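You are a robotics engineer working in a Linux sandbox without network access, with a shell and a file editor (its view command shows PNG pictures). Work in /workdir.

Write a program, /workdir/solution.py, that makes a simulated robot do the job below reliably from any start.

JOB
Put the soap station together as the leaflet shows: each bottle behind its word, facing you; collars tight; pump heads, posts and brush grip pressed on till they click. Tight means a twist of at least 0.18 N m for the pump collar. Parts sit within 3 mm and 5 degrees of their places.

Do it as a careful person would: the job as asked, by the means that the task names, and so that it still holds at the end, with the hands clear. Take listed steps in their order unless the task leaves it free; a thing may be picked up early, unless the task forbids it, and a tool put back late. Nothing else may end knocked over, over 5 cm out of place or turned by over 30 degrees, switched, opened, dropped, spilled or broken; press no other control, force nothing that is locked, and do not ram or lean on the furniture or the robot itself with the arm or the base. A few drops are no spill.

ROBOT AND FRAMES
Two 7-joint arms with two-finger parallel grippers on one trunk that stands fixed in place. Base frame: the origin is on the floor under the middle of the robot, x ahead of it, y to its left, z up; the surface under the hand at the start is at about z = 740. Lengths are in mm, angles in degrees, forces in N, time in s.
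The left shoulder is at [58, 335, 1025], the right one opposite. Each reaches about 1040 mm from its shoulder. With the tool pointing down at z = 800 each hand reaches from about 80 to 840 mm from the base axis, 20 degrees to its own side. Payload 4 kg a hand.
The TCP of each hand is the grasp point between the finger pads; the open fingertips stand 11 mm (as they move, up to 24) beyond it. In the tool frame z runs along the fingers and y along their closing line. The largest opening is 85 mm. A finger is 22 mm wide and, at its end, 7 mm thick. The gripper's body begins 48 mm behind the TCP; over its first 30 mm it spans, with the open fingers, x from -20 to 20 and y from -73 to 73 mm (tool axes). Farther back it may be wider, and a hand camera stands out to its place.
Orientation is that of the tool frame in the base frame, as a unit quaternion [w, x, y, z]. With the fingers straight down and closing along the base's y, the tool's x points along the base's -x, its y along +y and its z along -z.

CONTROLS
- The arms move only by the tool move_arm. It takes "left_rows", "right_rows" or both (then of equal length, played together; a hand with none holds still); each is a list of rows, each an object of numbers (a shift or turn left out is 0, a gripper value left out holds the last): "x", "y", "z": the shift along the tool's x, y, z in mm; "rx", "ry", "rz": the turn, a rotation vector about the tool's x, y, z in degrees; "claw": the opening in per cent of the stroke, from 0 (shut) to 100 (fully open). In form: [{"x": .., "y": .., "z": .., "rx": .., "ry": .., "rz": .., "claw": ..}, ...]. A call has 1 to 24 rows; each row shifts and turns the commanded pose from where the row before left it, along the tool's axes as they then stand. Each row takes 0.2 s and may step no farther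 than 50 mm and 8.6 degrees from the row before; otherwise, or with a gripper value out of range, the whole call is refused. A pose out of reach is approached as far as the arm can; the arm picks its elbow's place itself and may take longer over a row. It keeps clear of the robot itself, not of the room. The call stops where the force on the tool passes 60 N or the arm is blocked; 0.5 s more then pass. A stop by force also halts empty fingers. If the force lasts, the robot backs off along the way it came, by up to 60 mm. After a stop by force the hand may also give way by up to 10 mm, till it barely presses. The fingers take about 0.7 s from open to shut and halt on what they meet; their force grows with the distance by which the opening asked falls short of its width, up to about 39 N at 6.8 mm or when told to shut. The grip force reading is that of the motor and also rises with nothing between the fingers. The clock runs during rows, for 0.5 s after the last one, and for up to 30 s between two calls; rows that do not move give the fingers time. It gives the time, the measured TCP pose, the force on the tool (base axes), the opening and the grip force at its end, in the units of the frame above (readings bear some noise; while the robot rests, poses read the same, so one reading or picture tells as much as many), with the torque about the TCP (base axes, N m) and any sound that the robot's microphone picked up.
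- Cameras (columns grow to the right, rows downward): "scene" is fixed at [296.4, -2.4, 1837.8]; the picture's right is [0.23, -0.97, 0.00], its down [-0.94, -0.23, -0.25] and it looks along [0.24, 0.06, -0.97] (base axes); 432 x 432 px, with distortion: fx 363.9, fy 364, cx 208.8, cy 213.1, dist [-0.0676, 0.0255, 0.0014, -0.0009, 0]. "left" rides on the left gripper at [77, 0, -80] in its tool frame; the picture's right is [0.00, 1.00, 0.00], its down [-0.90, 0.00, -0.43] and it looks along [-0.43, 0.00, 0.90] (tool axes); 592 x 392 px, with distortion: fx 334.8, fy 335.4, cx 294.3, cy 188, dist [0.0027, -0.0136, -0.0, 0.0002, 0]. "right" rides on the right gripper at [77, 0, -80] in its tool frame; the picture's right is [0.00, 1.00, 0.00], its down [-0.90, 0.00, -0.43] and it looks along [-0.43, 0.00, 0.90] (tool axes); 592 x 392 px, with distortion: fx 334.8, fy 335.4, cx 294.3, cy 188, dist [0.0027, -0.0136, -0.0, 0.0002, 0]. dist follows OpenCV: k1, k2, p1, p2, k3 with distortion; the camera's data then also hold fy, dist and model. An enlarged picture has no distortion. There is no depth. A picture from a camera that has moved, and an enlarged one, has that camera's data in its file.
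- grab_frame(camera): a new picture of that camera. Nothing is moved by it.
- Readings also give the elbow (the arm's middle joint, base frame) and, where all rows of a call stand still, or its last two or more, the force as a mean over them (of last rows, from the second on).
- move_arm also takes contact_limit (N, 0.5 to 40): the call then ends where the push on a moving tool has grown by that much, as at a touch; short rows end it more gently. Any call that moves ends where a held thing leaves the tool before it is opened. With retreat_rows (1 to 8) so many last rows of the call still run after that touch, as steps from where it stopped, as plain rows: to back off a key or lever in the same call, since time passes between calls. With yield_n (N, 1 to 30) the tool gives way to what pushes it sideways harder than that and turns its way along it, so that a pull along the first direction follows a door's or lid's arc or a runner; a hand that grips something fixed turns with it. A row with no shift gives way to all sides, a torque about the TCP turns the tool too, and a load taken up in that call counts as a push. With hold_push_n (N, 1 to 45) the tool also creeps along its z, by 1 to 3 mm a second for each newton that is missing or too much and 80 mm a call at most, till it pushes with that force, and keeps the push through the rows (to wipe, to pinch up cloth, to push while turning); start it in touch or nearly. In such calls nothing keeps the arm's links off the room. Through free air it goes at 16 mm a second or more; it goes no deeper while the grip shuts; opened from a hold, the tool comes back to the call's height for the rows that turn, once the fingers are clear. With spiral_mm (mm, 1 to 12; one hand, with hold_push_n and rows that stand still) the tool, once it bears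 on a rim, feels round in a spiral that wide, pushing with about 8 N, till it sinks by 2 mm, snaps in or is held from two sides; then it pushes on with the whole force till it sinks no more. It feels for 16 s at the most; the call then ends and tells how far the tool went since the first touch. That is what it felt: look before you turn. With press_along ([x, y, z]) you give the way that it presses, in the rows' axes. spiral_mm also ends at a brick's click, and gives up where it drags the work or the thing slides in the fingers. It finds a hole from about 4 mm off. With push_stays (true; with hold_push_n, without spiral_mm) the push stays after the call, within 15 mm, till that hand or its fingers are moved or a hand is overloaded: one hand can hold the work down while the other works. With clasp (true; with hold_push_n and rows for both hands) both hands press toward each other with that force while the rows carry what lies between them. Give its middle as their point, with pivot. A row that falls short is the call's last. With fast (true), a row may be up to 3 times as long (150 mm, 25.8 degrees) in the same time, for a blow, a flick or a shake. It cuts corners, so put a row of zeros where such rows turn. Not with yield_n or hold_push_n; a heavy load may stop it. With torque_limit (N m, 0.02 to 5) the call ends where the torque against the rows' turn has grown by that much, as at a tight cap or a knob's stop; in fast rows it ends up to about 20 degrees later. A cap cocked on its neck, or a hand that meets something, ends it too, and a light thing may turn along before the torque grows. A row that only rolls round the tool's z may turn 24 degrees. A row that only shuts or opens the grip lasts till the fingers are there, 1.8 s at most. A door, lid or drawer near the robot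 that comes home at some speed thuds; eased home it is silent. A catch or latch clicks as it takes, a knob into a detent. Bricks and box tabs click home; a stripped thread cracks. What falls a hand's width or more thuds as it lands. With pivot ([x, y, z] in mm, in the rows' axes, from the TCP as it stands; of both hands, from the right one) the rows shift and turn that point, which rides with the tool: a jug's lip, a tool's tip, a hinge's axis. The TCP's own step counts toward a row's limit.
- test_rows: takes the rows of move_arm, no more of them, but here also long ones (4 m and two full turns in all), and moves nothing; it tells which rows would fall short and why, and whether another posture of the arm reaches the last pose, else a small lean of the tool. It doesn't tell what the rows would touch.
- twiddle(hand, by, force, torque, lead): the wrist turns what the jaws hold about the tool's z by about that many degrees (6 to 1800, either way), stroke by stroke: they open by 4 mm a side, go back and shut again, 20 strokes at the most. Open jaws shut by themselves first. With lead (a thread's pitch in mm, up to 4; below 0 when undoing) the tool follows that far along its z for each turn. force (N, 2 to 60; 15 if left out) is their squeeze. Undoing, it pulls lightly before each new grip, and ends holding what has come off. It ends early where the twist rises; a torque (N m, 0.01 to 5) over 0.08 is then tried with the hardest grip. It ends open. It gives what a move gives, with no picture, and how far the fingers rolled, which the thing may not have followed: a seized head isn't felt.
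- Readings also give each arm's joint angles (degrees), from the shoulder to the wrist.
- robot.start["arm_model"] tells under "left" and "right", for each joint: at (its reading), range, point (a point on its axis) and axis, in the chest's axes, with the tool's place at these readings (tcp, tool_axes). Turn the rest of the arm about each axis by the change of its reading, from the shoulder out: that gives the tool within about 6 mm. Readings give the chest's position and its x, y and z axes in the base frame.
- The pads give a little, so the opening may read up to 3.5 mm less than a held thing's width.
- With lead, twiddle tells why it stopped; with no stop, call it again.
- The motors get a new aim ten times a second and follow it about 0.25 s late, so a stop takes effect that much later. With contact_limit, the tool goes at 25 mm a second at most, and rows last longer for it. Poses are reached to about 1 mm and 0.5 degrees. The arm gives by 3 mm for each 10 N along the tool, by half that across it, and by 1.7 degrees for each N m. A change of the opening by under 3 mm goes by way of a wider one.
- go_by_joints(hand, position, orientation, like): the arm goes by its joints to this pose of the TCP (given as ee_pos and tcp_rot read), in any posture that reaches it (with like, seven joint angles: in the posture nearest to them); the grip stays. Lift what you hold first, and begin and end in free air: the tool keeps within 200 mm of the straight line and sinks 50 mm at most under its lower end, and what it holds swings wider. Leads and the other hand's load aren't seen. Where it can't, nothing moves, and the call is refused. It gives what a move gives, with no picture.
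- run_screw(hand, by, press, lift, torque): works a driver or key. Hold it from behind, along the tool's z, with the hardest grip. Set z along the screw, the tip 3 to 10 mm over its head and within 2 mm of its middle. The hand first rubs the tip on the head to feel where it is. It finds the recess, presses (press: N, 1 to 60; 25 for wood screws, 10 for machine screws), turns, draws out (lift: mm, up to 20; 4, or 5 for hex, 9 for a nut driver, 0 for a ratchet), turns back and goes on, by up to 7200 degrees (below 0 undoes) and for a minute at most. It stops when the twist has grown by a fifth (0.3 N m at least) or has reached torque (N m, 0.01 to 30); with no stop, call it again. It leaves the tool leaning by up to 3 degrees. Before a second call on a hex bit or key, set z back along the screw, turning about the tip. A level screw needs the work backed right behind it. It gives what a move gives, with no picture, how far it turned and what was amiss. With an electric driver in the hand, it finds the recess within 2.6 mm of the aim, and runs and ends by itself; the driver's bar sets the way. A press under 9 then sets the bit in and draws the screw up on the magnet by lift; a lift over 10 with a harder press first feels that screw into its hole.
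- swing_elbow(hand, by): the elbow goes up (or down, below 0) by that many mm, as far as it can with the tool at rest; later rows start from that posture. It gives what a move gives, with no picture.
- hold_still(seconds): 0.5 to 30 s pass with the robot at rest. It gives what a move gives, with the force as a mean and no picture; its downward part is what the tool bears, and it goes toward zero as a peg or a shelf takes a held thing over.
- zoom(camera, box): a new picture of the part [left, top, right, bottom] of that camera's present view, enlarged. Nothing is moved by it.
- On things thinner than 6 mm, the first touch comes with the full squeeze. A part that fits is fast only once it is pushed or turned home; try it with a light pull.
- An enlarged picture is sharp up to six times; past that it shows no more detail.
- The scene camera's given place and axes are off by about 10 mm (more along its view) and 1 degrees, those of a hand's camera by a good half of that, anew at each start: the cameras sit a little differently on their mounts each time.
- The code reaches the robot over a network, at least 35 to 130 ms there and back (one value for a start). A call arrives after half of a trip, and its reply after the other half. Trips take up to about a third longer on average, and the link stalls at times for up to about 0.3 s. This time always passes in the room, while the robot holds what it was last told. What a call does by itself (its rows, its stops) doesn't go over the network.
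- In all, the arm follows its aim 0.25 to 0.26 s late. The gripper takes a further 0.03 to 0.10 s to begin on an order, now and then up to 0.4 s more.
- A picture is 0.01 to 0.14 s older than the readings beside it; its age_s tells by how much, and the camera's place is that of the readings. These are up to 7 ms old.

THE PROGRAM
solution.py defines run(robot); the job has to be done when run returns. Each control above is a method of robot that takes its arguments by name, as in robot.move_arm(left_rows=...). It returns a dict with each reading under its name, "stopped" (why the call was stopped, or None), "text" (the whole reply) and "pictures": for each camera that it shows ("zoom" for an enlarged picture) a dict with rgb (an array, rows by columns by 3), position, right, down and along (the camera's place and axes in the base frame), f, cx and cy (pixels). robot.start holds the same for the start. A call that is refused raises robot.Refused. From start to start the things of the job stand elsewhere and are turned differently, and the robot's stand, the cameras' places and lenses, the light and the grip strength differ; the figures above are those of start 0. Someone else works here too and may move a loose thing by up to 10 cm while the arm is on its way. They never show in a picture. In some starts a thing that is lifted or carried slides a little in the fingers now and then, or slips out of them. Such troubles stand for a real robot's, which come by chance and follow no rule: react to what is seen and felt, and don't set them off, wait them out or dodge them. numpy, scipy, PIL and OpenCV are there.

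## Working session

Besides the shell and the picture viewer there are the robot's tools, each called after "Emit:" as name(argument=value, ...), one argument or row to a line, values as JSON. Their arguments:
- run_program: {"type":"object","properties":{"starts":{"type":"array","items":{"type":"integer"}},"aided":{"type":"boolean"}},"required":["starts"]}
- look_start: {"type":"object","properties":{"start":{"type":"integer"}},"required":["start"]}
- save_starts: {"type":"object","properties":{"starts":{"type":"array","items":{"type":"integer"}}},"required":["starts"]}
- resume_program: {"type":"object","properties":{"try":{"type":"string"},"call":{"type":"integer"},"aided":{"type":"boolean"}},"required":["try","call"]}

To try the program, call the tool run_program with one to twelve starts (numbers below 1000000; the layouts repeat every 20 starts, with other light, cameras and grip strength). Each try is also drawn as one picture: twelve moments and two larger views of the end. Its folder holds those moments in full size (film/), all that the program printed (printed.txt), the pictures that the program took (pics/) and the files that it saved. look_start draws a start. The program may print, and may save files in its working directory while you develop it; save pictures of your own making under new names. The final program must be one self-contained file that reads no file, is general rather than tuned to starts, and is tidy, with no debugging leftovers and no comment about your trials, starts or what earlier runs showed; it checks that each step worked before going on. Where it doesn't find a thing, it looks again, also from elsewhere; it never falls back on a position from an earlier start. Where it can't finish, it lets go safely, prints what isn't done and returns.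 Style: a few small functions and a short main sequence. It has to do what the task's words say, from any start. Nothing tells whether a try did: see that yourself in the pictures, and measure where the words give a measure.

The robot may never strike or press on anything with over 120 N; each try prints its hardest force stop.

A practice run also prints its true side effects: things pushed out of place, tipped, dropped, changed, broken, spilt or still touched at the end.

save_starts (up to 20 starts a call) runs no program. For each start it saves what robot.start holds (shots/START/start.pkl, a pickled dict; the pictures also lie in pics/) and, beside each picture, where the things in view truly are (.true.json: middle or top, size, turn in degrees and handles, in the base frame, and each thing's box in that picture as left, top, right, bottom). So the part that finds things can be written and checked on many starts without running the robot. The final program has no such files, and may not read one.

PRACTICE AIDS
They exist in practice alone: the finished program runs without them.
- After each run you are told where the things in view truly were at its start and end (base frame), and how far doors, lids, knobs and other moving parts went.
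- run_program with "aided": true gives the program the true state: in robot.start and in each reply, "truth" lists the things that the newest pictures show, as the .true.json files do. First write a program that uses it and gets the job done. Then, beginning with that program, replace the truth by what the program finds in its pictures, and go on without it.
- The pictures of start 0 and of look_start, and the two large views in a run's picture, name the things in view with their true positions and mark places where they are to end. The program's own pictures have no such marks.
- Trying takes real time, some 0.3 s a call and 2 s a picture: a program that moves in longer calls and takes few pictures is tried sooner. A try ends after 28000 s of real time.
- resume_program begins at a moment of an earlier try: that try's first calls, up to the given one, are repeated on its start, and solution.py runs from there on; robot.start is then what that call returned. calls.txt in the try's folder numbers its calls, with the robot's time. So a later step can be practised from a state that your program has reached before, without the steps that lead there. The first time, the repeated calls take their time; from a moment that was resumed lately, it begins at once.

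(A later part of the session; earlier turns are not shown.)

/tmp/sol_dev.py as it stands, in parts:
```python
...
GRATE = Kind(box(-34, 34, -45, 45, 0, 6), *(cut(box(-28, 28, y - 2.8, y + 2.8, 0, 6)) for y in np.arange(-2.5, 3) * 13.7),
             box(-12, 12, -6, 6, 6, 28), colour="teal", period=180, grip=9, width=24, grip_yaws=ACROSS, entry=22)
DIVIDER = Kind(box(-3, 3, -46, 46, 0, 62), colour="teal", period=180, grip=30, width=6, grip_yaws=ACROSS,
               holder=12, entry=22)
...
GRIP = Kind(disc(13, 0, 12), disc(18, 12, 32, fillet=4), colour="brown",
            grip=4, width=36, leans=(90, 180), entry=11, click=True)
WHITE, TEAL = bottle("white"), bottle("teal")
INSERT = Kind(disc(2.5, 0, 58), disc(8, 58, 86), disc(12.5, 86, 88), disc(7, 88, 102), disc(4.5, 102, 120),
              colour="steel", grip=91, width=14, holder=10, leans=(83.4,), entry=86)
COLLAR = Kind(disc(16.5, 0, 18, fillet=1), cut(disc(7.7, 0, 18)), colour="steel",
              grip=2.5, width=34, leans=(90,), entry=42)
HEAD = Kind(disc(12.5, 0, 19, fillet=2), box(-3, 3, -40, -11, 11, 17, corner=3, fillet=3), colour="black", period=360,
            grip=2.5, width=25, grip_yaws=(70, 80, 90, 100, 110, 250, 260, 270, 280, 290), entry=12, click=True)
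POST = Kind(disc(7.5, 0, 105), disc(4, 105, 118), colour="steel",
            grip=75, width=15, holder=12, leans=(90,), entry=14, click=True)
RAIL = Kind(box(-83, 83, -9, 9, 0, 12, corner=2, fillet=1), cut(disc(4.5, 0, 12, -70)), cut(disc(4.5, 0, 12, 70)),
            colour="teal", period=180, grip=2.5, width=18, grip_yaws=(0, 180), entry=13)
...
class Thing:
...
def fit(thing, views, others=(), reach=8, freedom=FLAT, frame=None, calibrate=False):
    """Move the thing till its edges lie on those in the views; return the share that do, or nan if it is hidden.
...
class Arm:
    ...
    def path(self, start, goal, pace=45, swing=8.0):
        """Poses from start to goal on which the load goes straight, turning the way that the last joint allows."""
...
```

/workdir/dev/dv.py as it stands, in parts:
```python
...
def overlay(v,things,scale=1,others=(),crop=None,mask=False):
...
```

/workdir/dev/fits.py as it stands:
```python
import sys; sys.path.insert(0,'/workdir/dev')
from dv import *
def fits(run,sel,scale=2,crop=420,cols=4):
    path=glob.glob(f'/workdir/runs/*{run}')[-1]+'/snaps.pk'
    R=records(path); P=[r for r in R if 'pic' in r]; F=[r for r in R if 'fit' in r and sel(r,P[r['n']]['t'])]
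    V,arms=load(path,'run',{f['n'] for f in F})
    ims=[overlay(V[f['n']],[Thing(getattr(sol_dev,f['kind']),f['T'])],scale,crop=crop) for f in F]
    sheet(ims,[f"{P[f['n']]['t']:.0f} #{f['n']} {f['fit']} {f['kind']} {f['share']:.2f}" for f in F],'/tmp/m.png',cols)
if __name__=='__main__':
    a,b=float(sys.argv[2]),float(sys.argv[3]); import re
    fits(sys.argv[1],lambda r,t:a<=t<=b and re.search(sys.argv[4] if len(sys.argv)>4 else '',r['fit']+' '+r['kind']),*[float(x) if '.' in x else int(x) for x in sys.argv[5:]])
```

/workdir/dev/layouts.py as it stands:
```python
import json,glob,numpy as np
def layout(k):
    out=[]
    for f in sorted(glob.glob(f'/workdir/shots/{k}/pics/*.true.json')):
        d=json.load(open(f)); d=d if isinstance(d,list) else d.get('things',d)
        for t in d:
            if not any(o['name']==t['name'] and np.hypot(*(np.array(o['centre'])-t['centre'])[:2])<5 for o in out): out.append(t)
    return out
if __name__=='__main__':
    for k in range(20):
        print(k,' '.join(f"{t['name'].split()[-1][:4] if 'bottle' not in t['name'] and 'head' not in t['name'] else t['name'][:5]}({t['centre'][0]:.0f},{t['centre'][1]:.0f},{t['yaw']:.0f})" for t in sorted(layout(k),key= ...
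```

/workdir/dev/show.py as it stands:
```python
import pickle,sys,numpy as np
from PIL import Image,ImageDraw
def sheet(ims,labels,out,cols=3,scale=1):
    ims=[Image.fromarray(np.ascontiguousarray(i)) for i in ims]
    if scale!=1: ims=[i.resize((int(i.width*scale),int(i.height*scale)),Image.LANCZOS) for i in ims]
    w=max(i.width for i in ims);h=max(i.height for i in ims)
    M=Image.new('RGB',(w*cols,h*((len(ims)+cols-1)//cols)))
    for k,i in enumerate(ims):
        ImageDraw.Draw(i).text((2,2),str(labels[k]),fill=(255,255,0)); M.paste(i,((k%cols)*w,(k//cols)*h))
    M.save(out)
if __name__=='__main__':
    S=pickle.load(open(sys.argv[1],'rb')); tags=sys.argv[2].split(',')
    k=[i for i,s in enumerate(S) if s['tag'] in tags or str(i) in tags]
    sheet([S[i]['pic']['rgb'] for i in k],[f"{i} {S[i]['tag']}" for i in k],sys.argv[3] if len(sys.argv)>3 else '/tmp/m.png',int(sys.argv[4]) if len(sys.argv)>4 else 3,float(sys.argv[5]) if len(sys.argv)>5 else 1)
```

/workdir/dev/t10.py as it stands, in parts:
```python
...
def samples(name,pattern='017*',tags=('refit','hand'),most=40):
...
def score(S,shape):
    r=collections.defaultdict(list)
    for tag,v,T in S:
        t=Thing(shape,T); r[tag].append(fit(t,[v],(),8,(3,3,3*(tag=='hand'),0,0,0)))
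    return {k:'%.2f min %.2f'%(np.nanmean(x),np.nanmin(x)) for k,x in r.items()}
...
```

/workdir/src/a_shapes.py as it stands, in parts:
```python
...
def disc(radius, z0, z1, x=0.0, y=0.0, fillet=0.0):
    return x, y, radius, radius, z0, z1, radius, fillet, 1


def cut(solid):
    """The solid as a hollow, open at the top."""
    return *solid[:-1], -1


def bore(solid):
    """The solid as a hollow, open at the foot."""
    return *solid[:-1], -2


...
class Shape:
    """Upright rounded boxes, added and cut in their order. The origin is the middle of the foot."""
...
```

```bash
cd /workdir && python dev/lg.py 017_start99 | tail -60; ls runs/017_start99 runs/017_start99/film; cat runs/017_start99/printed.txt; cat dev/t5.py
```

```text
77 found BRUSH [0.48, 0.17, 0.05] [574. -222. 740. 0. 0. 0.]
77 found GRIP [0.67, 0.09, 0.09] [512. -346. 740. 0. 0. 0.]
77 found COLLAR [0.78, 0.77, 0.21] [604. 270. 740. 0. 0. 0.]
77 found COLLAR [0.77, 0.21, 0.14] [596. 132. 740. 0. 0. 0.]
77 found HEAD [0.42, 0.41, 0.11] [610. 346. 740. 0. 0. -58.9]
77 found HEAD [0.41, 0.11, 0.1] [520. 38. 740. 0. 0. -37.4]
77 found DIVIDER [0.61, 0.36, 0.29] [718. -190. 752. 0. 0. 111.6]
77 found INSERT [0.43, 0.4, 0.1] [742. 248. 750. 0. 0. 0.]
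77 found INSERT [0.4, 0.1, 0.1] [744. 308. 750. 0. 0. 0.]
77 found POST [0.48, 0.47, 0.11] [756. -296. 752. 0. 0. 0.]
77 found POST [0.46, 0.11, 0.1] [738. -248. 752. 0. 0. 0.]
77 leaflet (854+92j) 2 0.62
77 FIT survey BASE 0.65 [723.3 34.9 764. ] yaw 90.0 tilt 0.0 | off [0.3 -0.1 0. ] true yaw 90.00 tilt 0
77 FIT survey TEAL 0.58 [513.8 165.3 795. ] yaw 66.8 tilt 0.0 | off [0.8 -0.7 0. ] true yaw 69.00 tilt 0
77 FIT survey WHITE 0.87 [719.2 430.2 795. ] yaw 4.6 tilt 0.0 | off [1.2 -0.8 0. ] true yaw -86.00 tilt 0
77 FIT survey GRATE 0.59 [500.4 -105.5 754. ] yaw 9.3 tilt 0.0 | off [-0.6 1.5 0. ] true yaw -170.00 tilt 0
77 FIT survey RAIL 0.73 [410.2 -181.2 746. ] yaw 90.1 tilt 0.0 | off [0.2 1.8 0. ] true yaw 90.00 tilt 0
77 FIT survey BRUSH 0.68 [573.5 -221.9 762. ] yaw 0.1 tilt 0.0 | off [0.5 1.1 0. ] true yaw 169.00 tilt 0
77 FIT survey GRIP 0.81 [511.9 -346. 756. ] yaw 0.2 tilt 0.0 | off [-0.1 1. 0. ] true yaw -157.00 tilt 0
77 FIT survey COLLAR 0.68 [603.6 268.9 749. ] yaw 1.3 tilt 0.0 | off [0.6 -0.1 0. ] true yaw 161.00 tilt 0
77 FIT survey COLLAR 0.62 [596.2 132.2 749. ] yaw 0.1 tilt 0.0 | off [1.2 0.2 0. ] true yaw 152.00 tilt 0
77 FIT survey HEAD 0.82 [596.8 337.9 749.5] yaw -61.0 tilt 0.0 | off [0.8 -1.1 0.5] true yaw -61.00 tilt 0
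77 FIT survey HEAD 0.54 [511.8 26.3 749.5] yaw -39.4 tilt 0.0 | off [-0.2 -0.7 0.5] true yaw -41.00 tilt 0
77 FIT survey DIVIDER 0.54 [716.9 -191. 783. ] yaw 110.3 tilt 0.0 | off [0.9 1. 0. ] true yaw -70.00 tilt 0
77 FIT survey INSERT 0.67 [741.8 247.4 810. ] yaw 3.4 tilt 0.0 | off [0.8 -0.6 0. ] true yaw 89.00 tilt 0
77 FIT survey INSERT 0.75 [743.2 307.2 810. ] yaw -2.8 tilt 0.0 | off [1.2 -0.8 0. ] true yaw 89.00 tilt 0
77 FIT survey POST 0.87 [756.1 -297.1 811. ] yaw -0.2 tilt 0.0 | off [1.1 0.9 0. ] true yaw 110.00 tilt 0
77 FIT survey POST 0.85 [737.7 -247.2 811. ] yaw 1.1 tilt 0.0 | off [0.7 0.8 0. ] true yaw 110.00 tilt 0
77 word TEAL [86.4 0.3 nan 0.1]
77 word WHITE [0.4 nan nan 18.1]
77 turn 3.63 [-60. -20. 0.]
77 PLAN GRATE right 0.10 tilt -0.00 winds 108.20 82.24 cramp 0.02 0.02
109 FIT refit GRATE 0.66 [501.3 -106.9 754. ] yaw 9.8 tilt 0.0 | off [0.3 0.1 0. ] true yaw -170.00 tilt 0
119 FIT hand GRATE 0.65 [620.5 -319.6 795.9] yaw 9.8 tilt 6.9 | off [0.5 0.4 0.9] true yaw -170.00 tilt 0
119 slide [2.6 0.2 -0.4 -0.1 -6.9 -0.3] 0.10 -0.04
125 r [620.1 -319.3 773.1] F [0.5 -0.2 -0.2] w 23.70 ["TOUCH's line, as far along as the tool got"]
125 touch 0 [0.1 1. 0.4]
139 FIT again 1.00 GRATE 0.76 [620.1 -318.6 754. ] yaw 9.3 tilt 0.0 | off [0.1 0.4 0. ] true yaw -171.00 tilt 0
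139 FIT again 0.46 GRATE 0.77 [620.1 -318.6 754. ] yaw 9.3 tilt 0.0 | off [0.1 0.4 0. ] true yaw -171.00 tilt 0
139 FIT again 0.25 GRATE 0.38 [619.2 -316.7 766. ] yaw 8.5 tilt 0.0 | off [-0.8 2.3 12. ] true yaw -171.00 tilt 0
139 FIT again 0.18 GRATE 0.50 [615.6 -291.6 754. ] yaw 9.3 tilt 0.0 | off [-4.4 27.4 0. ] true yaw -171.00 tilt 0
139 FIT again 0.13 GRATE 0.24 [621.1 -336.2 766. ] yaw 10.9 tilt 0.0 | off [1.1 -17.2 12. ] true yaw -171.00 tilt 0
139 FIT again 0.10 GRATE 0.29 [619.8 -311.9 788. ] yaw 175.7 tilt 0.0 | off [-0.2 7.1 34. ] true yaw -171.00 tilt 0
139 FIT again 0.08 GRATE 0.25 [616.6 -335. 788. ] yaw 14.6 tilt 0.0 | off [-3.4 -16. 34. ] true yaw -171.00 tilt 0
147 PLAN COLLAR left 0.56 tilt -0.00 winds 180.77 173.33 cramp 0.02 0.41
153 FIT refit COLLAR 0.75 [595.7 132.4 749. ] yaw 0.1 tilt 0.0 | off [0.7 0.4 0. ] true yaw 152.00 tilt 0
161 FIT hand COLLAR 0.82 [591.8 209.9 813.8] yaw -0.0 tilt 1.6 | off [1.8 -1.1 1.8] true yaw 153.00 tilt 0
161 slide [1.3 -0.3 -2. 0. 1.4 0. ] 0.25 0.01
170 l [591. 209.8 765.1] F [-0.2 -0.4 0.7] w 33.60 ["TOUCH's line, as far along as the tool got"]
170 touch 0 [0.9 -0.2 0. ]
186 FIT again 1.00 COLLAR 0.77 [592. 209.8 749. ] yaw -2.5 tilt 0.0 | off [1. -0.2 0. ] true yaw 153.00 tilt 0
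186 FIT again 0.79 COLLAR 0.75 [591.9 209.8 749. ] yaw -2.5 tilt 0.0 | off [0.9 -0.2 0. ] true yaw 153.00 tilt 0
186 FIT again 0.36 COLLAR 0.32 [591.1 208.6 756.3] yaw -136.9 tilt 90.0 | off [0.1 -1.4 7.3] true yaw 153.00 tilt 0
186 FIT again 0.31 COLLAR 0.37 [592.2 209.6 761. ] yaw 8.3 tilt 0.0 | off [1.2 -0.4 12. ] true yaw 153.00 tilt 0
186 FIT again 0.27 COLLAR 0.42 [667.7 170. 768.3] yaw 179.6 tilt 90.0 | off [76.7 -40. 19.3] true yaw 153.00 tilt 0
186 FIT again 0.26 COLLAR 0.44 [693.7 170.2 768.3] yaw -179.8 tilt 90.0 | off [102.7 -39.8 19.3] true yaw 153.00 tilt 0
186 FIT again 0.24 COLLAR 0.81 [701.3 171.3 756.3] yaw -180.0 tilt 90.0 | off [110.3 -38.7 7.3] true yaw 153.00 tilt 0
186 FIT again 0.24 COLLAR 0.28 [666.2 21.4 790.3] yaw -177.8 tilt 90.0 | off [75.2 -188.6 41.3] true yaw 153.00 tilt 0
186 FIT again 0.24 COLLAR 0.34 [667.7 167.6 790.3] yaw 179.6 tilt 90.0 | off [76.7 -42.4 41.3] true yaw 153.00 tilt 0
194 cpu 49.60
runs/017_start99:
calls.txt
film
film.png
log.txt
pics
printed.txt
snaps.pk
solution.py

runs/017_start99/film:
00_0s.png
01_13s.png
02_27s.png
03_48s.png
04_62s.png
05_77s.png
06_104s.png
07_118s.png
08_135s.png
09_156s.png
10_178s.png
11_194s.png
Not done: sponge grate, sponge divider, brush head, brush grip, HANDS bottle, DISHES bottle, DISHES insert, HANDS insert, DISHES collar, HANDS collar, DISHES pump head, HANDS pump head, left post, right post, cloth rail (I find no free place to put a part down).
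# offline planner test on the true layouts
import sys; sys.path.insert(0,'/workdir/dev')
from dv import *
from layouts import layout
class Rb:
    start={'chest position':[0,0,1025],'arm_model':{s:{'point':[0,[58,335*g,0]]} for s,g in(('left',1),('right',-1))},'t':0,
      **{s+k:v for s,g in(('left',1),('right',-1)) for k,v in(('_tcp_rot',[0,0,1,0]),('_ee_pos',[400,400*g,1050]),('_grip_width',85),('_joint angles',[0]*6+[100]))}}
    def test_rows(s,**k): return {'text':'ok'}
def make(k):
    b=Bench(Rb()); L=layout(k); th=true_things(L)
    th=sorted(th,key=lambda t:([BASE]+LOOSE).index(t.kind))
    for t in th: t.T[2,3]=TABLE+t.kind.holder
    b.base,*b.loose=th
    edge=max([b.base.T[0,3]+(110 if abs(abs(yaw_of(b.base.T))-90)<30 else 200)]+[t.T[0,3]+50 for t in b.loose if abs(t.T[1,3]-b.base.T[1,3]+30)<210])
    b.fixed=[holder(HOLDER,INSERT,th),holder(BOARD,POST,th),Thing(LEAFLET,pose((edge-10,b.base.T[1,3],TABLE),pitch=-65))]
    for f in sorted(glob.glob('/workdir/runs/01[3-9]*/log.txt')+glob.glob('/workdir/runs/0[2-9]*/log.txt')):
        if int(f.split('start')[1].split('/')[0])%20==k:
            for l in open(f):
                if ' leaflet (' in l:
                    w=l.split(); c=complex(w[2]); b.fixed[-1].T=pose((c.real,c.imag,TABLE),float(w[3]),-65)
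    X,Y=np.meshgrid(np.arange(-290,90,2)+10*round(b.base.T[0,3]/10),np.arange(-540,500,2)+10*round(b.base.T[1,3]/10)); b.spots=(X+1j*Y).ravel()
    return b
Bench.park=lambda s,a:None
if __name__=='__main__':
  out=[]
  def lg(*a):
      if a[0]=='PLAN': out.append(f"{a[1][:4]}:{a[2][0]}{a[5]:.0f}/{a[3]:.1f}"+(f"!{a[-2]:.1f},{a[-1]:.1f}" if max(a[-2:])>1 else ''))
  sol_dev.log=lg
  for k in map(int,sys.argv[1:] or range(20)):
    b=make(k); t0=time.time(); out.clear()
    def do(c): c.thing.T=c.goal; b.active=c.arm
    try:
      if abs(wrap(yaw_of(b.base.T)+90))>12:
        poses,ground=plan_turn(b); out.append(f'pivot{poses[0][:2,3]-b.base.T[:2,3]}')
        for t in b.loose:
            if not t.kind.holder and clearance(t.skin,ground).min()<8: do(plan_aside(b,t,t.T,ground))
        for g in poses:
            if abs(step_of(inv(g)@b.base.T)).max()>4:
                c=plan(b,[b.base],[g],lifted=False)
                if c: do(c)
                else: out.append('NOBASE'); b.base.T=g
        out.append('|')
      for name,kind,seat in STEPS:
        parts=[t for t in b.loose if t.kind is kind]
        for n in range(3):
            goal=seat_pose(b,seat)[0]; c=plan(b,parts,alike(kind,goal))
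            if c or n==2: break
            out.append('RELAY '+name); do(plan_aside(b,parts[0],pose((430,goal[1,3]/2,0),yaw_of(goal))))
        if not c: raise Unfinished(name)
        do(c); t=c.thing
        b.loose.remove(t); b.mounted.append(t)
        if kind is COLLAR:
            if not plan(b,[t],[t.T],0,False): out.append('NOTWIDDLE')
            t.T=raised(t.T,-5)
    except Unfinished as e: out.append('FAIL '+str(e))
    print(k,f'{time.time()-t0:.0f}s',' '.join(o for o in out if ':' not in o or float(o.split('/')[1].split('!')[0])>1.2 or o[:4] in('BASE','WHIT','TEAL')),flush=True)
```

View /workdir/runs/017_start99/film/10_178s.png

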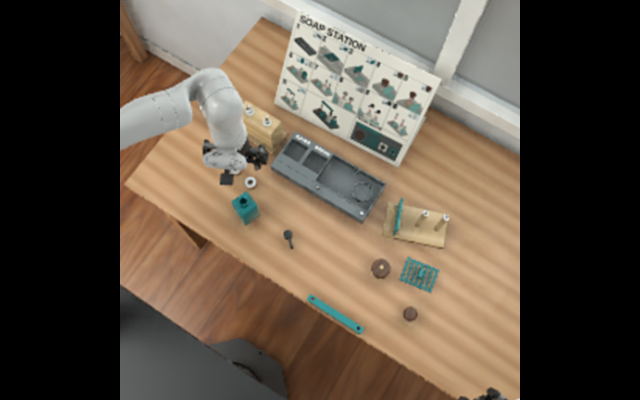

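```bash
cd /workdir && python dev/fits.py 017_start99 180 190 'again' 2 200 3 2>&1 | tail; ls runs/017_start99/pics | tail -5
```

```text
102_left.png
104_left.json
104_left.png
106_left.json
106_left.png
```

```bash
cd /workdir && cat dev/t7.py dev/t8.py dev/t10.py dev/dv.py
```

```text
# offline test of sightings on recorded pictures: t7.py run t0 t1 KIND
import sys; sys.path.insert(0,'/workdir/dev')
from dv import *
class B:
    def __init__(s,th): s.all=th; s.fixed=[]; s.mounted=[]; s.base=next((t for t in th if t.kind is BASE),None)
    def things(s,*but): return [t for t in s.all if t not in but]
def test(run,t0,t1,kn,within=200):
    path=glob.glob(f'/workdir/runs/*{run}')[-1]+'/snaps.pk'
    P=[r for r in records(path) if 'pic' in r]; idx=[i for i,r in enumerate(P) if t0<=r['t']<=t1]
    V,arms=load(path,'run',set(idx)); V=[v for v in V if v]; kind=getattr(sol_dev,kn)
    tr=[t for v in V for t in v.truth]
    fallen=[t for t in tr if NAMES.get(t['name']) is kind and t['tilt']>20]
    print(run,len(V),'views; truth',fallen[:1])
    th=true_things([t for t in tr if t['tilt']<20]); thing=Thing(kind,pose((fallen[0]['centre'][0]+40,fallen[0]['centre'][1]-30,900)))
    b=B(th+[thing]); t=time.time()
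    sol_dev.log_fit=lambda tag,s,share: print('  ',tag,'%.2f'%share,apply(s.T,(0,0,kind.height/2)),'lean %.0f yaw %.0f'%(lean_of(s.T),yaw_of(s.T)))
    f=list(sightings(b,thing,V,within)); print('time',time.time()-t)
    if f: return [overlay(v,[Thing(kind,max(f,key=lambda w:w[0])[1])],3,crop=300) for v in V]
    return []
if __name__=='__main__':
    ims=[]
    for a in sys.argv[1:]:
        r,t0,t1,k=a.split(':'); ims+=test(r,float(t0),float(t1),k)
    sheet(ims,['']*len(ims),'/tmp/m.png',5)
# true slides vs estimates: t8.py 'glob'
import sys,re; sys.path.insert(0,'/workdir/dev')
from dv import *
def tp(p,kind,near):
    c=apply(near,(0,-14.6*(kind is HEAD),kind.height/2)); ts=[t for t in p['truth'] or [] if NAMES.get(t['name']) is kind]
    if not ts: return None
    t=min(ts,key=lambda t:norm(c-t['centre'])); return apply(inv(p['T']),t['centre']),wrap(t['yaw']-yaw_of(p['T'])),t['tilt']
def carries(pattern):
    for path in sorted(glob.glob('/workdir/runs/'+pattern+'/snaps.pk')):
        R=records(path); P=[r for r in R if 'pic' in r]; F=[r for r in R if 'fit' in r]
        L=open(path.replace('snaps.pk','log.txt')).read().split('\n'); SL=[i for i,l in enumerate(L) if '  slide ' in l]; k=0
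        for i,f in enumerate(F):
            if f['fit']!='hand': continue
            kind=getattr(sol_dev,f['kind']); r=[g for g in F[:i] if g['fit']=='refit' and g['kind']==f['kind'] and g['n']<f['n']]
            r=[g for g in r if P[g['n']]['w']>kind.width+10][-1]
            a,b=P[r['n']+1],P[f['n']]; t1,t2=tp(a,kind,r['T']),tp(b,kind,f['T'])
            true=np.r_[b['T'][:3,:3]@(t2[0]-t1[0]),wrap(t2[1]-t1[1])*bool(kind.period),t2[2]] if t1 and t2 else np.full(5,np.nan)
            j=SL[k]; k+=1; w=L[j].split(']')[1].split(); touches=[]
            for l in L[j+1:]:
                if 'touch ' in l: touches.append(l.split(']')[0].split()[-1].strip('['))
                if 'STEP' in l or 'LOST' in l or 'seated' in l or 'again' in l: break
            yield dict(path=path,run=path.split('/')[-2],t=b['t'],kind=kind,name=f['kind'],a=r['n']+1,b=f['n'],T0=r['T'],T=f['T'],true=true,gain=float(w[0]),loss=float(w[1]),slid='SLID' in L[j+1],touches=touches,
                est=b['T'][:3,:3]@(apply(inv(b['T'])@f['T'],(0,0,kind.height/2))-apply(inv(a['T'])@r['T'],(0,0,kind.height/2))),lean=lean_of(f['T']),share=f['share'],w=(a['w'],b['w']))
if __name__=='__main__':
    n=0
    for c in carries(sys.argv[1]):
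        n+=1; real=norm(c['true'][:3])>2.4 or abs(c['true'][3])>2.5 or c['true'][4]>2
        if real or c['slid'] or len(c['touches'])>4: print(c['run'][-2:],int(c['t']),c['name'],'REAL' if real else '','true',c['true'].round(1),'est',c['est'].round(1),'%.0f s%.2f g%.2f l%.2f'%(c['lean'],c['share'],c['gain'],c['loss']),'SLID'*c['slid'],len(c['touches']),c['touches'][:1],c['touches'][-1:],c['w'])
    print(n)
# compare shape variants on recorded close views
import sys,re; sys.path.insert(0,'/workdir/dev')
from dv import *
def samples(name,pattern='017*',tags=('refit','hand'),most=40):
    out=[]
    for path in sorted(glob.glob('/workdir/runs/'+pattern+'/snaps.pk')):
        F=[r for r in records(path) if r.get('kind')==name and r['fit'] in tags and r['share']>.4 and lean_of(r['T'])<9]
        V,arms=load(path,'run',{f['n'] for f in F})
        for f in F:
            v=V[f['n']]; k=getattr(sol_dev,name); T=pose(f['T'][:3,3],yaw_of(f['T']))
            out.append((f['fit'],v,T))
    return out[:most]
def score(S,shape):
    r=collections.defaultdict(list)
    for tag,v,T in S:
        t=Thing(shape,T); r[tag].append(fit(t,[v],(),8,(3,3,3*(tag=='hand'),0,0,0)))
    return {k:'%.2f min %.2f'%(np.nanmean(x),np.nanmin(x)) for k,x in r.items()}
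import collections
import sys,pickle,time,glob
sys.path.insert(0,'/workdir/dev')
src=''.join(open(f).read() for f in sorted(glob.glob('/workdir/src/[a-y]_*.py')))
src+='''
def log(*a): print(*[f'{x:.2f}' if isinstance(x, float) else x for x in a])
def kind_name(k): return next(n for n, v in globals().items() if v is k and n.isupper())
def log_reply(*a): pass
def log_picture(*a): pass
def log_fit(tag,thing,share): log('FIT',tag,kind_name(thing.kind),float(share),step_of(thing.T))
'''
open('/tmp/sol_dev.py','w').write(src); sys.path.insert(0,'/tmp')
import sol_dev
from sol_dev import *
from show import sheet
np.set_printoptions(precision=2,suppress=True,linewidth=180)
class FA:
    def __init__(s,side='left'): s.camera_error=np.eye(4); s.opening=85; s.T=np.eye(4); s.side=side; s.mounts=[np.eye(4)]
def records(path):
    out=[]
    with open(path,'rb') as f:
        while True:
            try: r=pickle.load(f)
            except EOFError: break
            out+=r if isinstance(r,list) else [r]
    return out
def load(path,cal=None,only=None):
    S=[s for s in records(path) if 'pic' in s]; arms={k:FA(k) for k in('left','right')}
    for k in arms:
        if cal=='run':
            c=[s['cal'] for s in S if s['side']==k]
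            if c and abs(c[-1]-np.eye(4)).max()>0: arms[k].camera_error=c[-1]
            else:
                l=[l for l in open(path.replace('snaps.pk','log.txt')) if 'calibrate '+k in l]
                if l: arms[k].camera_error=nudge(np.array(l[-1].split('[')[2].split(']')[0].split(),float))
        elif cal: arms[k].camera_error=nudge(np.array(cal[k]))
    V=[]
    for i,s in enumerate(S):
        if only is not None and i not in only: V.append(None); continue
        a=arms[s['side']]; a.T=s['T']; a.opening=s['w']; v=View(s['pic'],a); v.rgb=s['pic']['rgb']; v.tag=s['tag']; v.side=s['side']; v.truth=s.get('truth'); v.tool=s['T']; v.t=s.get('t'); V.append(v)
    return V,arms
NAMES={'soap station base':BASE,'sponge grate':GRATE,'sponge divider':DIVIDER,'brush head':BRUSH,'brush grip':GRIP,'white soap bottle':WHITE,'teal soap bottle':TEAL,'pump insert':INSERT,'pump collar':COLLAR,'pump head':HEAD,'rail post':POST,'cloth rail':RAIL}
KN={v:k for k,v in NAMES.items()}
def true_things(truth):
    out=[]
    for t in truth:
        if t['name'] in NAMES:
            k=NAMES[t['name']]; T=pose((*t['centre'][:2],t['centre'][2]-t['size'][2]/2),t['yaw'])
            if k is HEAD: T=T@pose((0,14.6,0))
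            th=Thing(k,T); th.name=t['name']
            if not any(o.kind is k and norm(o.T[:3,3]-T[:3,3])<6 for o in out): out.append(th)
    return out
def undist(v): return (np.exp(v.image)-20).clip(0,255).astype(np.uint8)
def overlay(v,things,scale=1,others=(),crop=None,mask=False):
    im=undist(v)
    if mask: im=(im*(.6+.4*v.free[...,None])+(1-v.free[...,None])*np.array([0,0,60])).clip(0,255).astype(np.uint8)
    im=cv2.resize(im,None,fx=scale,fy=scale,interpolation=cv2.INTER_CUBIC)
    for t in things:
        P,_=visible_edges(t,v,[o for o in list(things)+list(others) if o is not t])
        for p in (v.project(apply(t.T,P))+.5)*scale-.5: cv2.circle(im,(int(p[0]*16),int(p[1]*16)),12,(255,0,0),-1,cv2.LINE_AA,4)
    if crop:
        t=things[0]; c=(v.project(apply(t.T,[0,0,getattr(t.kind,'height',0)*.7]))*scale).astype(int).clip(0,np.array(im.shape[1::-1])-1); im=cv2.copyMakeBorder(im,crop,crop,crop,crop,0); im=im[c[1]+crop//2:c[1]+crop//2*3,c[0]+crop//2:c[0]+crop//2*3]
    return im
```

```bash
cd /workdir && cat > /tmp/tune1.py <<'E'
import sys; sys.path.insert(0,'/workdir/dev')
from t10 import *
S=samples('GRIP')
print(len(S))
for name,sh in [('now',GRIP),
  ('f6',Shape(disc(13,0,12),disc(18,12,32,fillet=6))),
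  ('f5',Shape(disc(13,0,12),disc(18,12,32,fillet=5))),
  ('f7',Shape(disc(13,0,14),disc(18,12,32,fillet=7))),
  ('f8',Shape(disc(13,0,14),disc(18,12,32,fillet=8))),
  ('r17.5f5',Shape(disc(13,0,14),disc(17.5,12,32,fillet=5))),
  ('z14',Shape(disc(13,0,14),disc(18,14,32,fillet=4))),
  ('z16',Shape(disc(13,0,16),disc(18,16,32,fillet=4))),
  ('z14f6',Shape(disc(13,0,14),disc(18,14,32,fillet=6))),
  ('z10f6',Shape(disc(13,0,14),disc(18,10,32,fillet=6))),
  ('r12',Shape(disc(12,0,14),disc(18,14,32,fillet=5))),
  ('r14',Shape(disc(14,0,14),disc(18,14,32,fillet=5))),
  ]: print(name,score(S,sh),flush=True)
S=samples('COLLAR')
print(len(S))
for name,sh in [('now',COLLAR)]+[(f'r{r} z{z} h{h} f{f}',Shape(disc(16.5,0,18,fillet=f),bore(disc(r,0,z)),cut(disc(h,z,18)))) for r,z,h,f in [(14,14.5,7.7,1),(14,13,7.7,1),(14,12,7.7,1),(14,15.5,7.7,1),(14,14.5,7.5,1),(14,14.5,8,1),(14,14.5,7.7,.5),(14,14.5,7.7,1.5)]]: print(name,score(S,sh),flush=True)
E
python /tmp/tune1.py
```

```text
30
now {'refit': '0.56 min 0.44', 'hand': '0.79 min 0.67'}
f6 {'refit': '0.95 min 0.91', 'hand': '0.90 min 0.70'}
f5 {'refit': '0.90 min 0.67', 'hand': '0.91 min 0.76'}
f7 {'refit': '0.76 min 0.57', 'hand': '0.73 min 0.60'}
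f8 {'refit': '0.54 min 0.40', 'hand': '0.68 min 0.56'}
r17.5f5 {'refit': '0.89 min 0.79', 'hand': '0.87 min 0.73'}
z14 {'refit': '0.71 min 0.51', 'hand': '0.86 min 0.67'}
z16 {'refit': '0.74 min 0.68', 'hand': '0.71 min 0.60'}
z14f6 {'refit': '0.77 min 0.72', 'hand': '0.70 min 0.52'}
z10f6 {'refit': '0.92 min 0.83', 'hand': '0.74 min 0.63'}
r12 {'refit': '0.91 min 0.84', 'hand': '0.90 min 0.76'}
r14 {'refit': '0.80 min 0.73', 'hand': '0.65 min 0.56'}
40
now {'refit': '0.64 min 0.42', 'hand': '0.74 min 0.64'}
r14 z14.5 h7.7 f1 {'refit': '0.66 min 0.44', 'hand': '0.77 min 0.66'}
r14 z13 h7.7 f1 {'refit': '0.63 min 0.36', 'hand': '0.73 min 0.59'}
r14 z12 h7.7 f1 {'refit': '0.62 min 0.38', 'hand': '0.72 min 0.61'}
r14 z15.5 h7.7 f1 {'refit': '0.62 min 0.40', 'hand': '0.73 min 0.59'}
r14 z14.5 h7.5 f1 {'refit': '0.65 min 0.41', 'hand': '0.75 min 0.63'}
r14 z14.5 h8 f1 {'refit': '0.60 min 0.44', 'hand': '0.67 min 0.58'}
r14 z14.5 h7.7 f0.5 {'refit': '0.65 min 0.42', 'hand': '0.76 min 0.66'}
r14 z14.5 h7.7 f1.5 {'refit': '0.64 min 0.41', 'hand': '0.75 min 0.57'}
```

```bash
cd /workdir && cat > /tmp/tune2.py <<'E'
import sys; sys.path.insert(0,'/workdir/dev')
from t10 import *
S=samples('GRIP')
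for name,sh in [
  ('f6r12',Shape(disc(12,0,12),disc(18,12,32,fillet=6))),
  ('f6r12.5',Shape(disc(12.5,0,12),disc(18,12,32,fillet=6))),
  ('f5.5r12',Shape(disc(12,0,12),disc(18,12,32,fillet=5.5))),
  ('f6z13',Shape(disc(12,0,13),disc(18,13,32,fillet=6))),
  ]: print(name,score(S,sh),flush=True)
for n in 'BRUSH HEAD POST INSERT GRATE DIVIDER RAIL WHITE TEAL'.split():
    print(n,score(samples(n,most=30),getattr(sol_dev,n)),flush=True)
S=samples('COLLAR')
sh=Shape(disc(16.5,0,18,fillet=1),bore(disc(14,0,14.5)),cut(disc(7.7,14.5,18)))
ims=[];lab=[]
for tag,v,T in S[:40:2][:6]+S[1:40:2][:2]:
    t=Thing(sh,T); s=fit(t,[v],(),8,(3,3,3*(tag=='hand'),0,0,0))
    ims.append(overlay(v,[t],3,crop=400)); lab.append(f'{tag} {s:.2f}')
sheet(ims,lab,'/tmp/m.png',4)
E
python /tmp/tune2.py
```

```text
f6r12 {'refit': '0.87 min 0.81', 'hand': '0.70 min 0.61'}
f6r12.5 {'refit': '0.95 min 0.88', 'hand': '0.91 min 0.72'}
f5.5r12 {'refit': '0.86 min 0.79', 'hand': '0.70 min 0.62'}
f6z13 {'refit': '0.82 min 0.63', 'hand': '0.87 min 0.66'}
BRUSH {'refit': '0.73 min 0.45', 'hand': '0.55 min 0.49'}
HEAD {'refit': '0.78 min 0.71', 'hand': '0.76 min 0.61'}
POST {'refit': '0.80 min 0.65', 'hand': '0.77 min 0.44'}
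INSERT {'refit': '0.59 min 0.47', 'hand': '0.70 min 0.55'}
GRATE {'refit': '0.68 min 0.65', 'hand': '0.59 min 0.38'}
DIVIDER {'refit': '0.82 min 0.66', 'hand': '0.86 min 0.43'}
RAIL {'refit': '0.87 min 0.75', 'hand': '0.84 min 0.68'}
WHITE {'refit': '0.76 min 0.50', 'hand': '0.73 min 0.63'}
TEAL {'refit': '0.65 min 0.49', 'hand': '0.72 min 0.60'}
```

View /tmp/m.png

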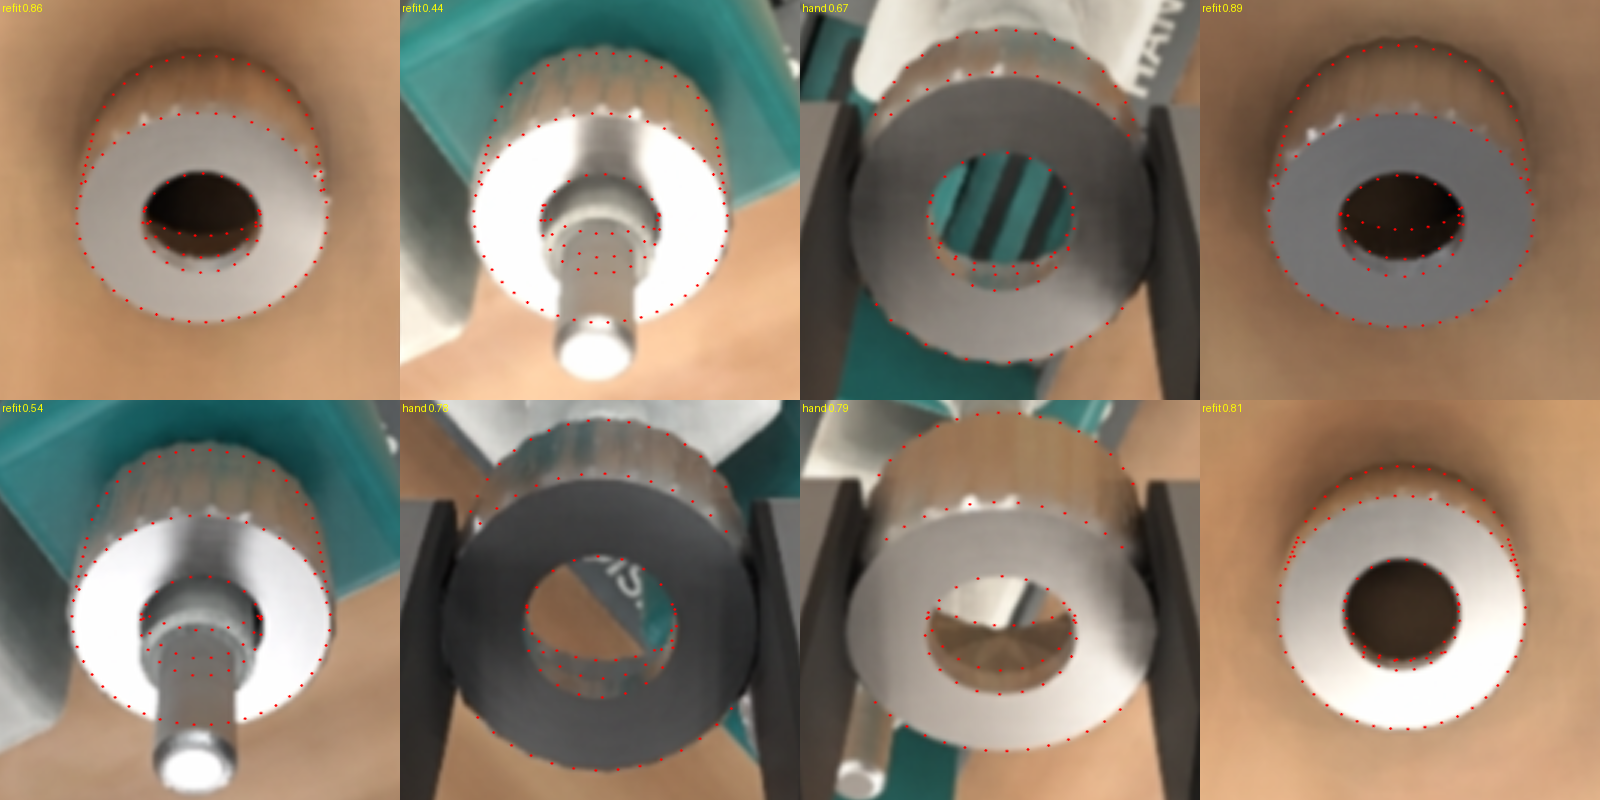

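```bash
cd /workdir && cat > /tmp/tune3.py <<'E'
import sys; sys.path.insert(0,'/workdir/dev')
from t10 import *
ims=[];lab=[]
for n in ('BRUSH','INSERT'):
  S=samples(n); sh=getattr(sol_dev,n)
  for tag,v,T in S[:4]:
    t=Thing(sh,T); s=fit(t,[v],(),8,(3,3,3*(tag=='hand'),0,0,0))
    ims.append(overlay(v,[t],2 if n=='BRUSH' else 3,crop=400)); lab.append(f'{tag} {s:.2f}')
sheet(ims,lab,'/tmp/m.png',4)
S=samples('BRUSH')
for name,sh in [
  ('a',Shape(disc(24, 0, 18, fillet=2), disc(25, 18, 33, fillet=2), disc(5, 33, 44))),
  ('b',Shape(disc(24, 0, 18, fillet=2), disc(25, 18, 33, fillet=3), disc(5, 33, 44))),
  ('c',Shape(disc(24, 0, 18, fillet=2), disc(25, 18, 32, fillet=2), disc(5, 32, 44))),
  ('d',Shape(disc(24, 0, 18, fillet=2), disc(25, 18, 32, fillet=3), disc(5, 32, 44))),
  ('e',Shape(disc(24, 0, 20, fillet=2), disc(25, 20, 32, fillet=2), disc(5, 32, 44,fillet=1))),
  ('f',Shape(disc(23, 0, 20, fillet=2), disc(25, 20, 32, fillet=2), disc(4.5, 32, 44))),
  ]: print(name,score(S,sh),flush=True)
E
python /tmp/tune3.py
```

```text
a {'refit': '0.69 min 0.45', 'hand': '0.64 min 0.31'}
b {'refit': '0.64 min 0.42', 'hand': '0.71 min 0.40'}
c {'refit': '0.61 min 0.42', 'hand': '0.63 min 0.29'}
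d {'refit': '0.64 min 0.43', 'hand': '0.66 min 0.28'}
e {'refit': '0.64 min 0.44', 'hand': '0.60 min 0.37'}
f {'refit': '0.53 min 0.42', 'hand': '0.51 min 0.37'}
```

View /tmp/m.png

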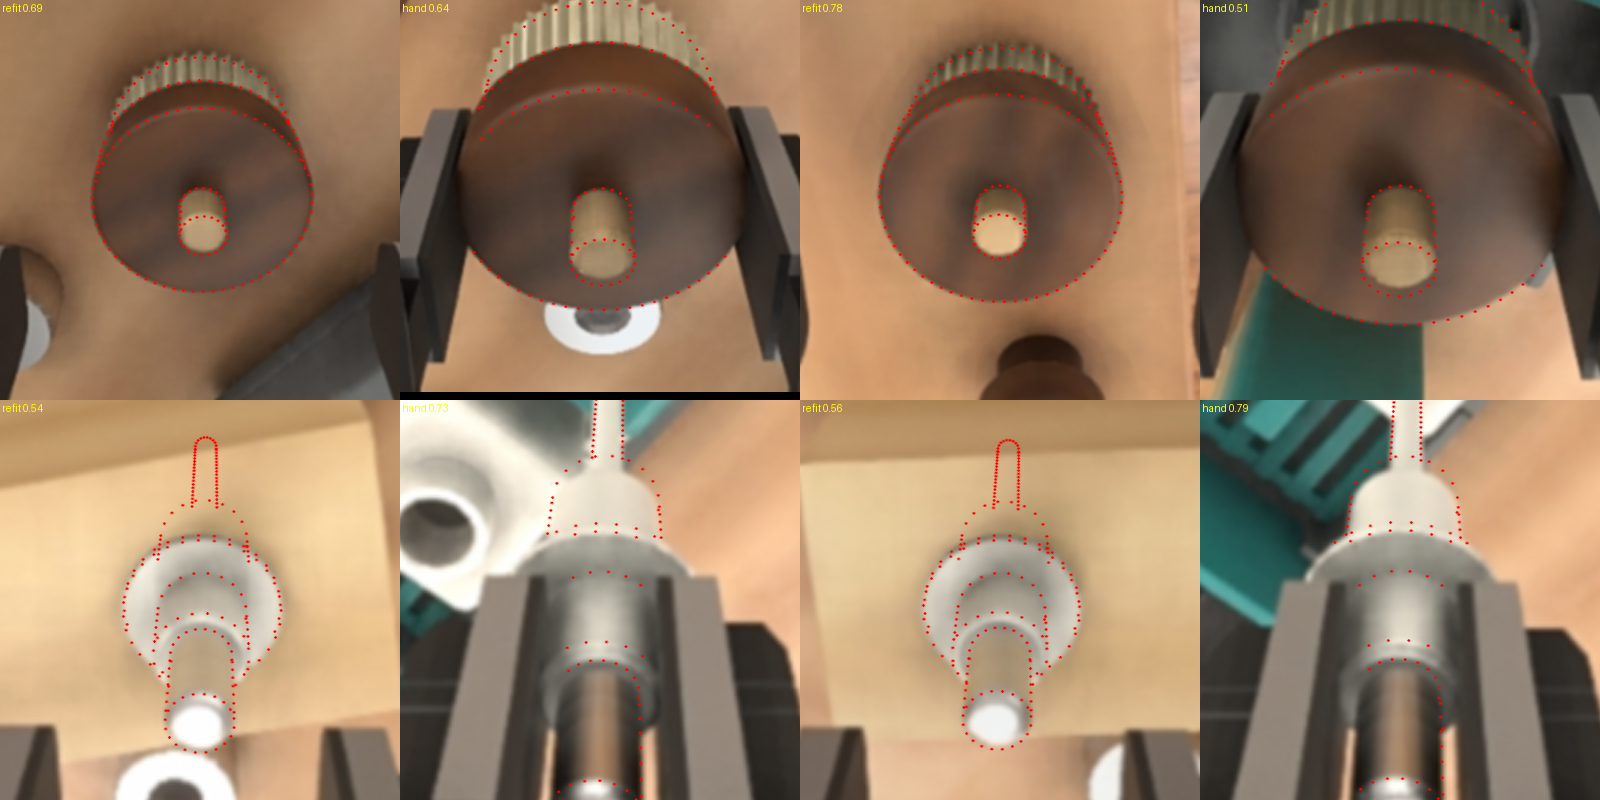

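```bash
cd /workdir && cat > /tmp/tune4.py <<'E'
import sys; sys.path.insert(0,'/workdir/dev')
from t10 import *
def sc(S,shape):
    return np.nanmean([fit(Thing(shape,T),[v],(),6,(3,3,3*(tag=='hand'),0,0,0)) for tag,v,T in S])
def tune(S,mk,p,steps):
    best=sc(S,mk(*p)); print(p,best,flush=True)
    for rnd in range(2):
        for i,s in enumerate(steps):
            for d in (s,-s):
                ok=False
                while True:
                    q=list(p); q[i]+=d
                    if q[i]<0: break
                    v=sc(S,mk(*q))
                    if v>best+.003: best,p,ok=v,q,True
                    else: break
                if ok: break
        print(p,best,score(S,mk(*p)),flush=True)
if sys.argv[1]=='b':
    tune(samples('BRUSH'),lambda r0,z0,f0,r1,z1,f1,r2,z2,f2:Shape(disc(r0,0,z0,fillet=f0),disc(r1,z0,z1,fillet=f1),disc(r2,z1-3,z2,fillet=f2)),[24,18,2,25,33,2,5,44,1],[.5,1,1,.5,.5,.5,.25,.5,.5])
else:
    tune([s for s in samples('INSERT',most=60) if s[0]=='hand'],lambda r0,r1,z1,z2,z3,r3,z4,r4,f:Shape(disc(r0,0,z1),disc(r1,z1,z2),disc(12.5,z2,z3),disc(r3,z3,z4),disc(r4,z4-3,120,fillet=f)),[2.5,8,58,86,88,7,102,4.5,0],[.25,.25,1,.5,.5,.25,1,.25,1])
E
(python /tmp/tune4.py b > /tmp/b.txt &  python /tmp/tune4.py i > /tmp/i.txt; wait); cat /tmp/b.txt /tmp/i.txt
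```

```text
[24, 18, 2, 25, 33, 2, 5, 44, 1] 0.6775095295395148
[24.5, 18, 1, 25, 33.5, 2, 5, 43.0, 0.5] 0.797431896694857 {'refit': '0.81 min 0.52', 'hand': '0.79 min 0.31'}
[24.5, 18, 1, 25, 34.0, 2, 5.25, 43.0, 0.5] 0.8052396070335964 {'refit': '0.82 min 0.43', 'hand': '0.79 min 0.31'}
[2.5, 8, 58, 86, 88, 7, 102, 4.5, 0] 0.6961344756490551
[2.75, 8, 62, 86, 88, 7, 102, 4.5, 0] 0.7736897106567169 {'hand': '0.78 min 0.58'}
[2.75, 8, 62, 86, 88, 7, 102, 4.5, 0] 0.7736897106567169 {'hand': '0.78 min 0.58'}
```

```bash
cd /workdir && cat dev/t9.py | head -30; python dev/t9.py '017*' | cut -c1-1500
```

```text
# touch sequences by kind
import sys,re,glob,collections
D=collections.defaultdict(list)
for f in sorted(glob.glob('/workdir/runs/'+sys.argv[1]+'/log.txt')):
    cur=None
    for l in open(f):
        m=re.search(r'FIT hand (\w+)',l)
        if m: cur=[]; D[m[1]].append(cur)
        m=re.search(r'touch \d+ \[(.*)\]',l)
        if m and cur is not None: cur.append(float(m[1].split()[2]))
for k,v in D.items(): print(k,' | '.join(' '.join('%g'%x for x in (s if len(s)<9 else s[:2]+[999]+s[-2:])) for s in v))
BRUSH -0.3 | -0.2 | -0.2 | -0.2 | -0.2 | 0.1 | 0.4 | -0.3 | 0.2 | 4 3.9 | 4.6 4.4 999 4.7 4.6 | 3.4 | 0.3 | -0.5 | 0.2
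GRIP 0.6 | 0.8 | 11.1 1.3 | 9.1 1.2 | 10.7 9.9 0.9 | 0.8 | 1.1 | 0.2 | 54.5 53.4 999 33.5 32.5 | -0 | -0.8 | 1.7 | 11.2 1.4 | -0.5 | 0.9 | 10.1 0.2
GRATE 0.7 | 0.5 | 0.1 | -0 | -0.2 | 0.4 | 2.8 | 22.2 22.2 0.4 | 0.9 | -0.3 | -0.1 | 0.4
DIVIDER 0.4 | 21.7 21.2 999 21.4 -0.3 | 21.3 0.5 | -0.4 | 0 | -0.3 | 37.8 38.1 999 37.4 38.1 | -1.4 | -0.2 | 0.2 | -0 | 0.5 | 20.7 0
WHITE 0.1 | 21.4 21.6 0.6 | 0.4 | 0.4 | 0.2 | 0.1 | 0.3 | -0.3 | 0.2 | -0.2
TEAL 0.9 | -0.3 | 0.4 | 0.1 | 0.9 | 0.4 | 0.5 | 0.9 | -0 | 0.9 | -0.6 | -0.2
INSERT 0.2 | -0.3 | 0.7 | 0.5 | -0.3 | 0.2 | -0.1 | 0.2 | -0.5 | 0.2 | -0.2 | -0.2 | -0.2 | 0.2 | 0.1 | 0.2 | -0.2 | -0.4 | -0.5 | -0.1
COLLAR 9.7 9.6 9.3 1 | 7.4 0.8 | 7.2 6.7 7 0.7 | 1 | 9.1 1.5 | 7 6.3 0.3 | 7.3 1.8 | 7.5 0.6 | 7.9 7.9 7.8 0.7 | 5 4.9 999 4.4 4.4 | 0.9 | 0.7 | 1.1 | 9.3 9 0.9 | 9.7 7.4 7.3 7.3 1.5 | 8.8 8.6 8.8 0.6 | 0.6 | 8 8.1 999 7.8 7.9 | -2 | 9.1 9.1 8.9 9.1 0.5 | 10 1.6 | 9.4 9.3 9.3 9.2 0.4 | 0
HEAD 6.5 0.4 | 7 0.7 | -0.4 | 0.2 | 10.3 0.6 | 6.8 0.5 | -0.1 | 6.2 0.4 | 11.3 0.1 | 9.5 0.6 | 6.9 0.4 | 9.9 0.4 | 7.1 0.9 | 0.2 | 6.7 0.3 | 10.3 0.6 | 6.9 0.8 | 9 -0.1 | -0.6 | 7 0.9 | 10.7 1.2 | 6.5 -0.2 | 7.1 0.9
POST 0.6 -0.3 | 11.5 -0.6 | 14.1 13.2 0.2 | 0.1 | 0.6 | 0.2 | 1.4 0.4 | 0.6 | 1.2 -0.1 | 11 -0.9 | -0.5 | 1.8 | 0.9 -0.4 | -0 | 0.3 | 1.1 -0.1 | 14.1 13.8 13.6 -1 -8.1 | -4.3 | 1.6 0.2 | 0 | 1.1
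RAIL 0 | 0 | -0.4 | -0.2 | -0.2 | -0.2 | 12.8 12.7 0.1 | 0.3 | 15.4 15.4 15.6 15.5 15.5 15.4 2.4
```

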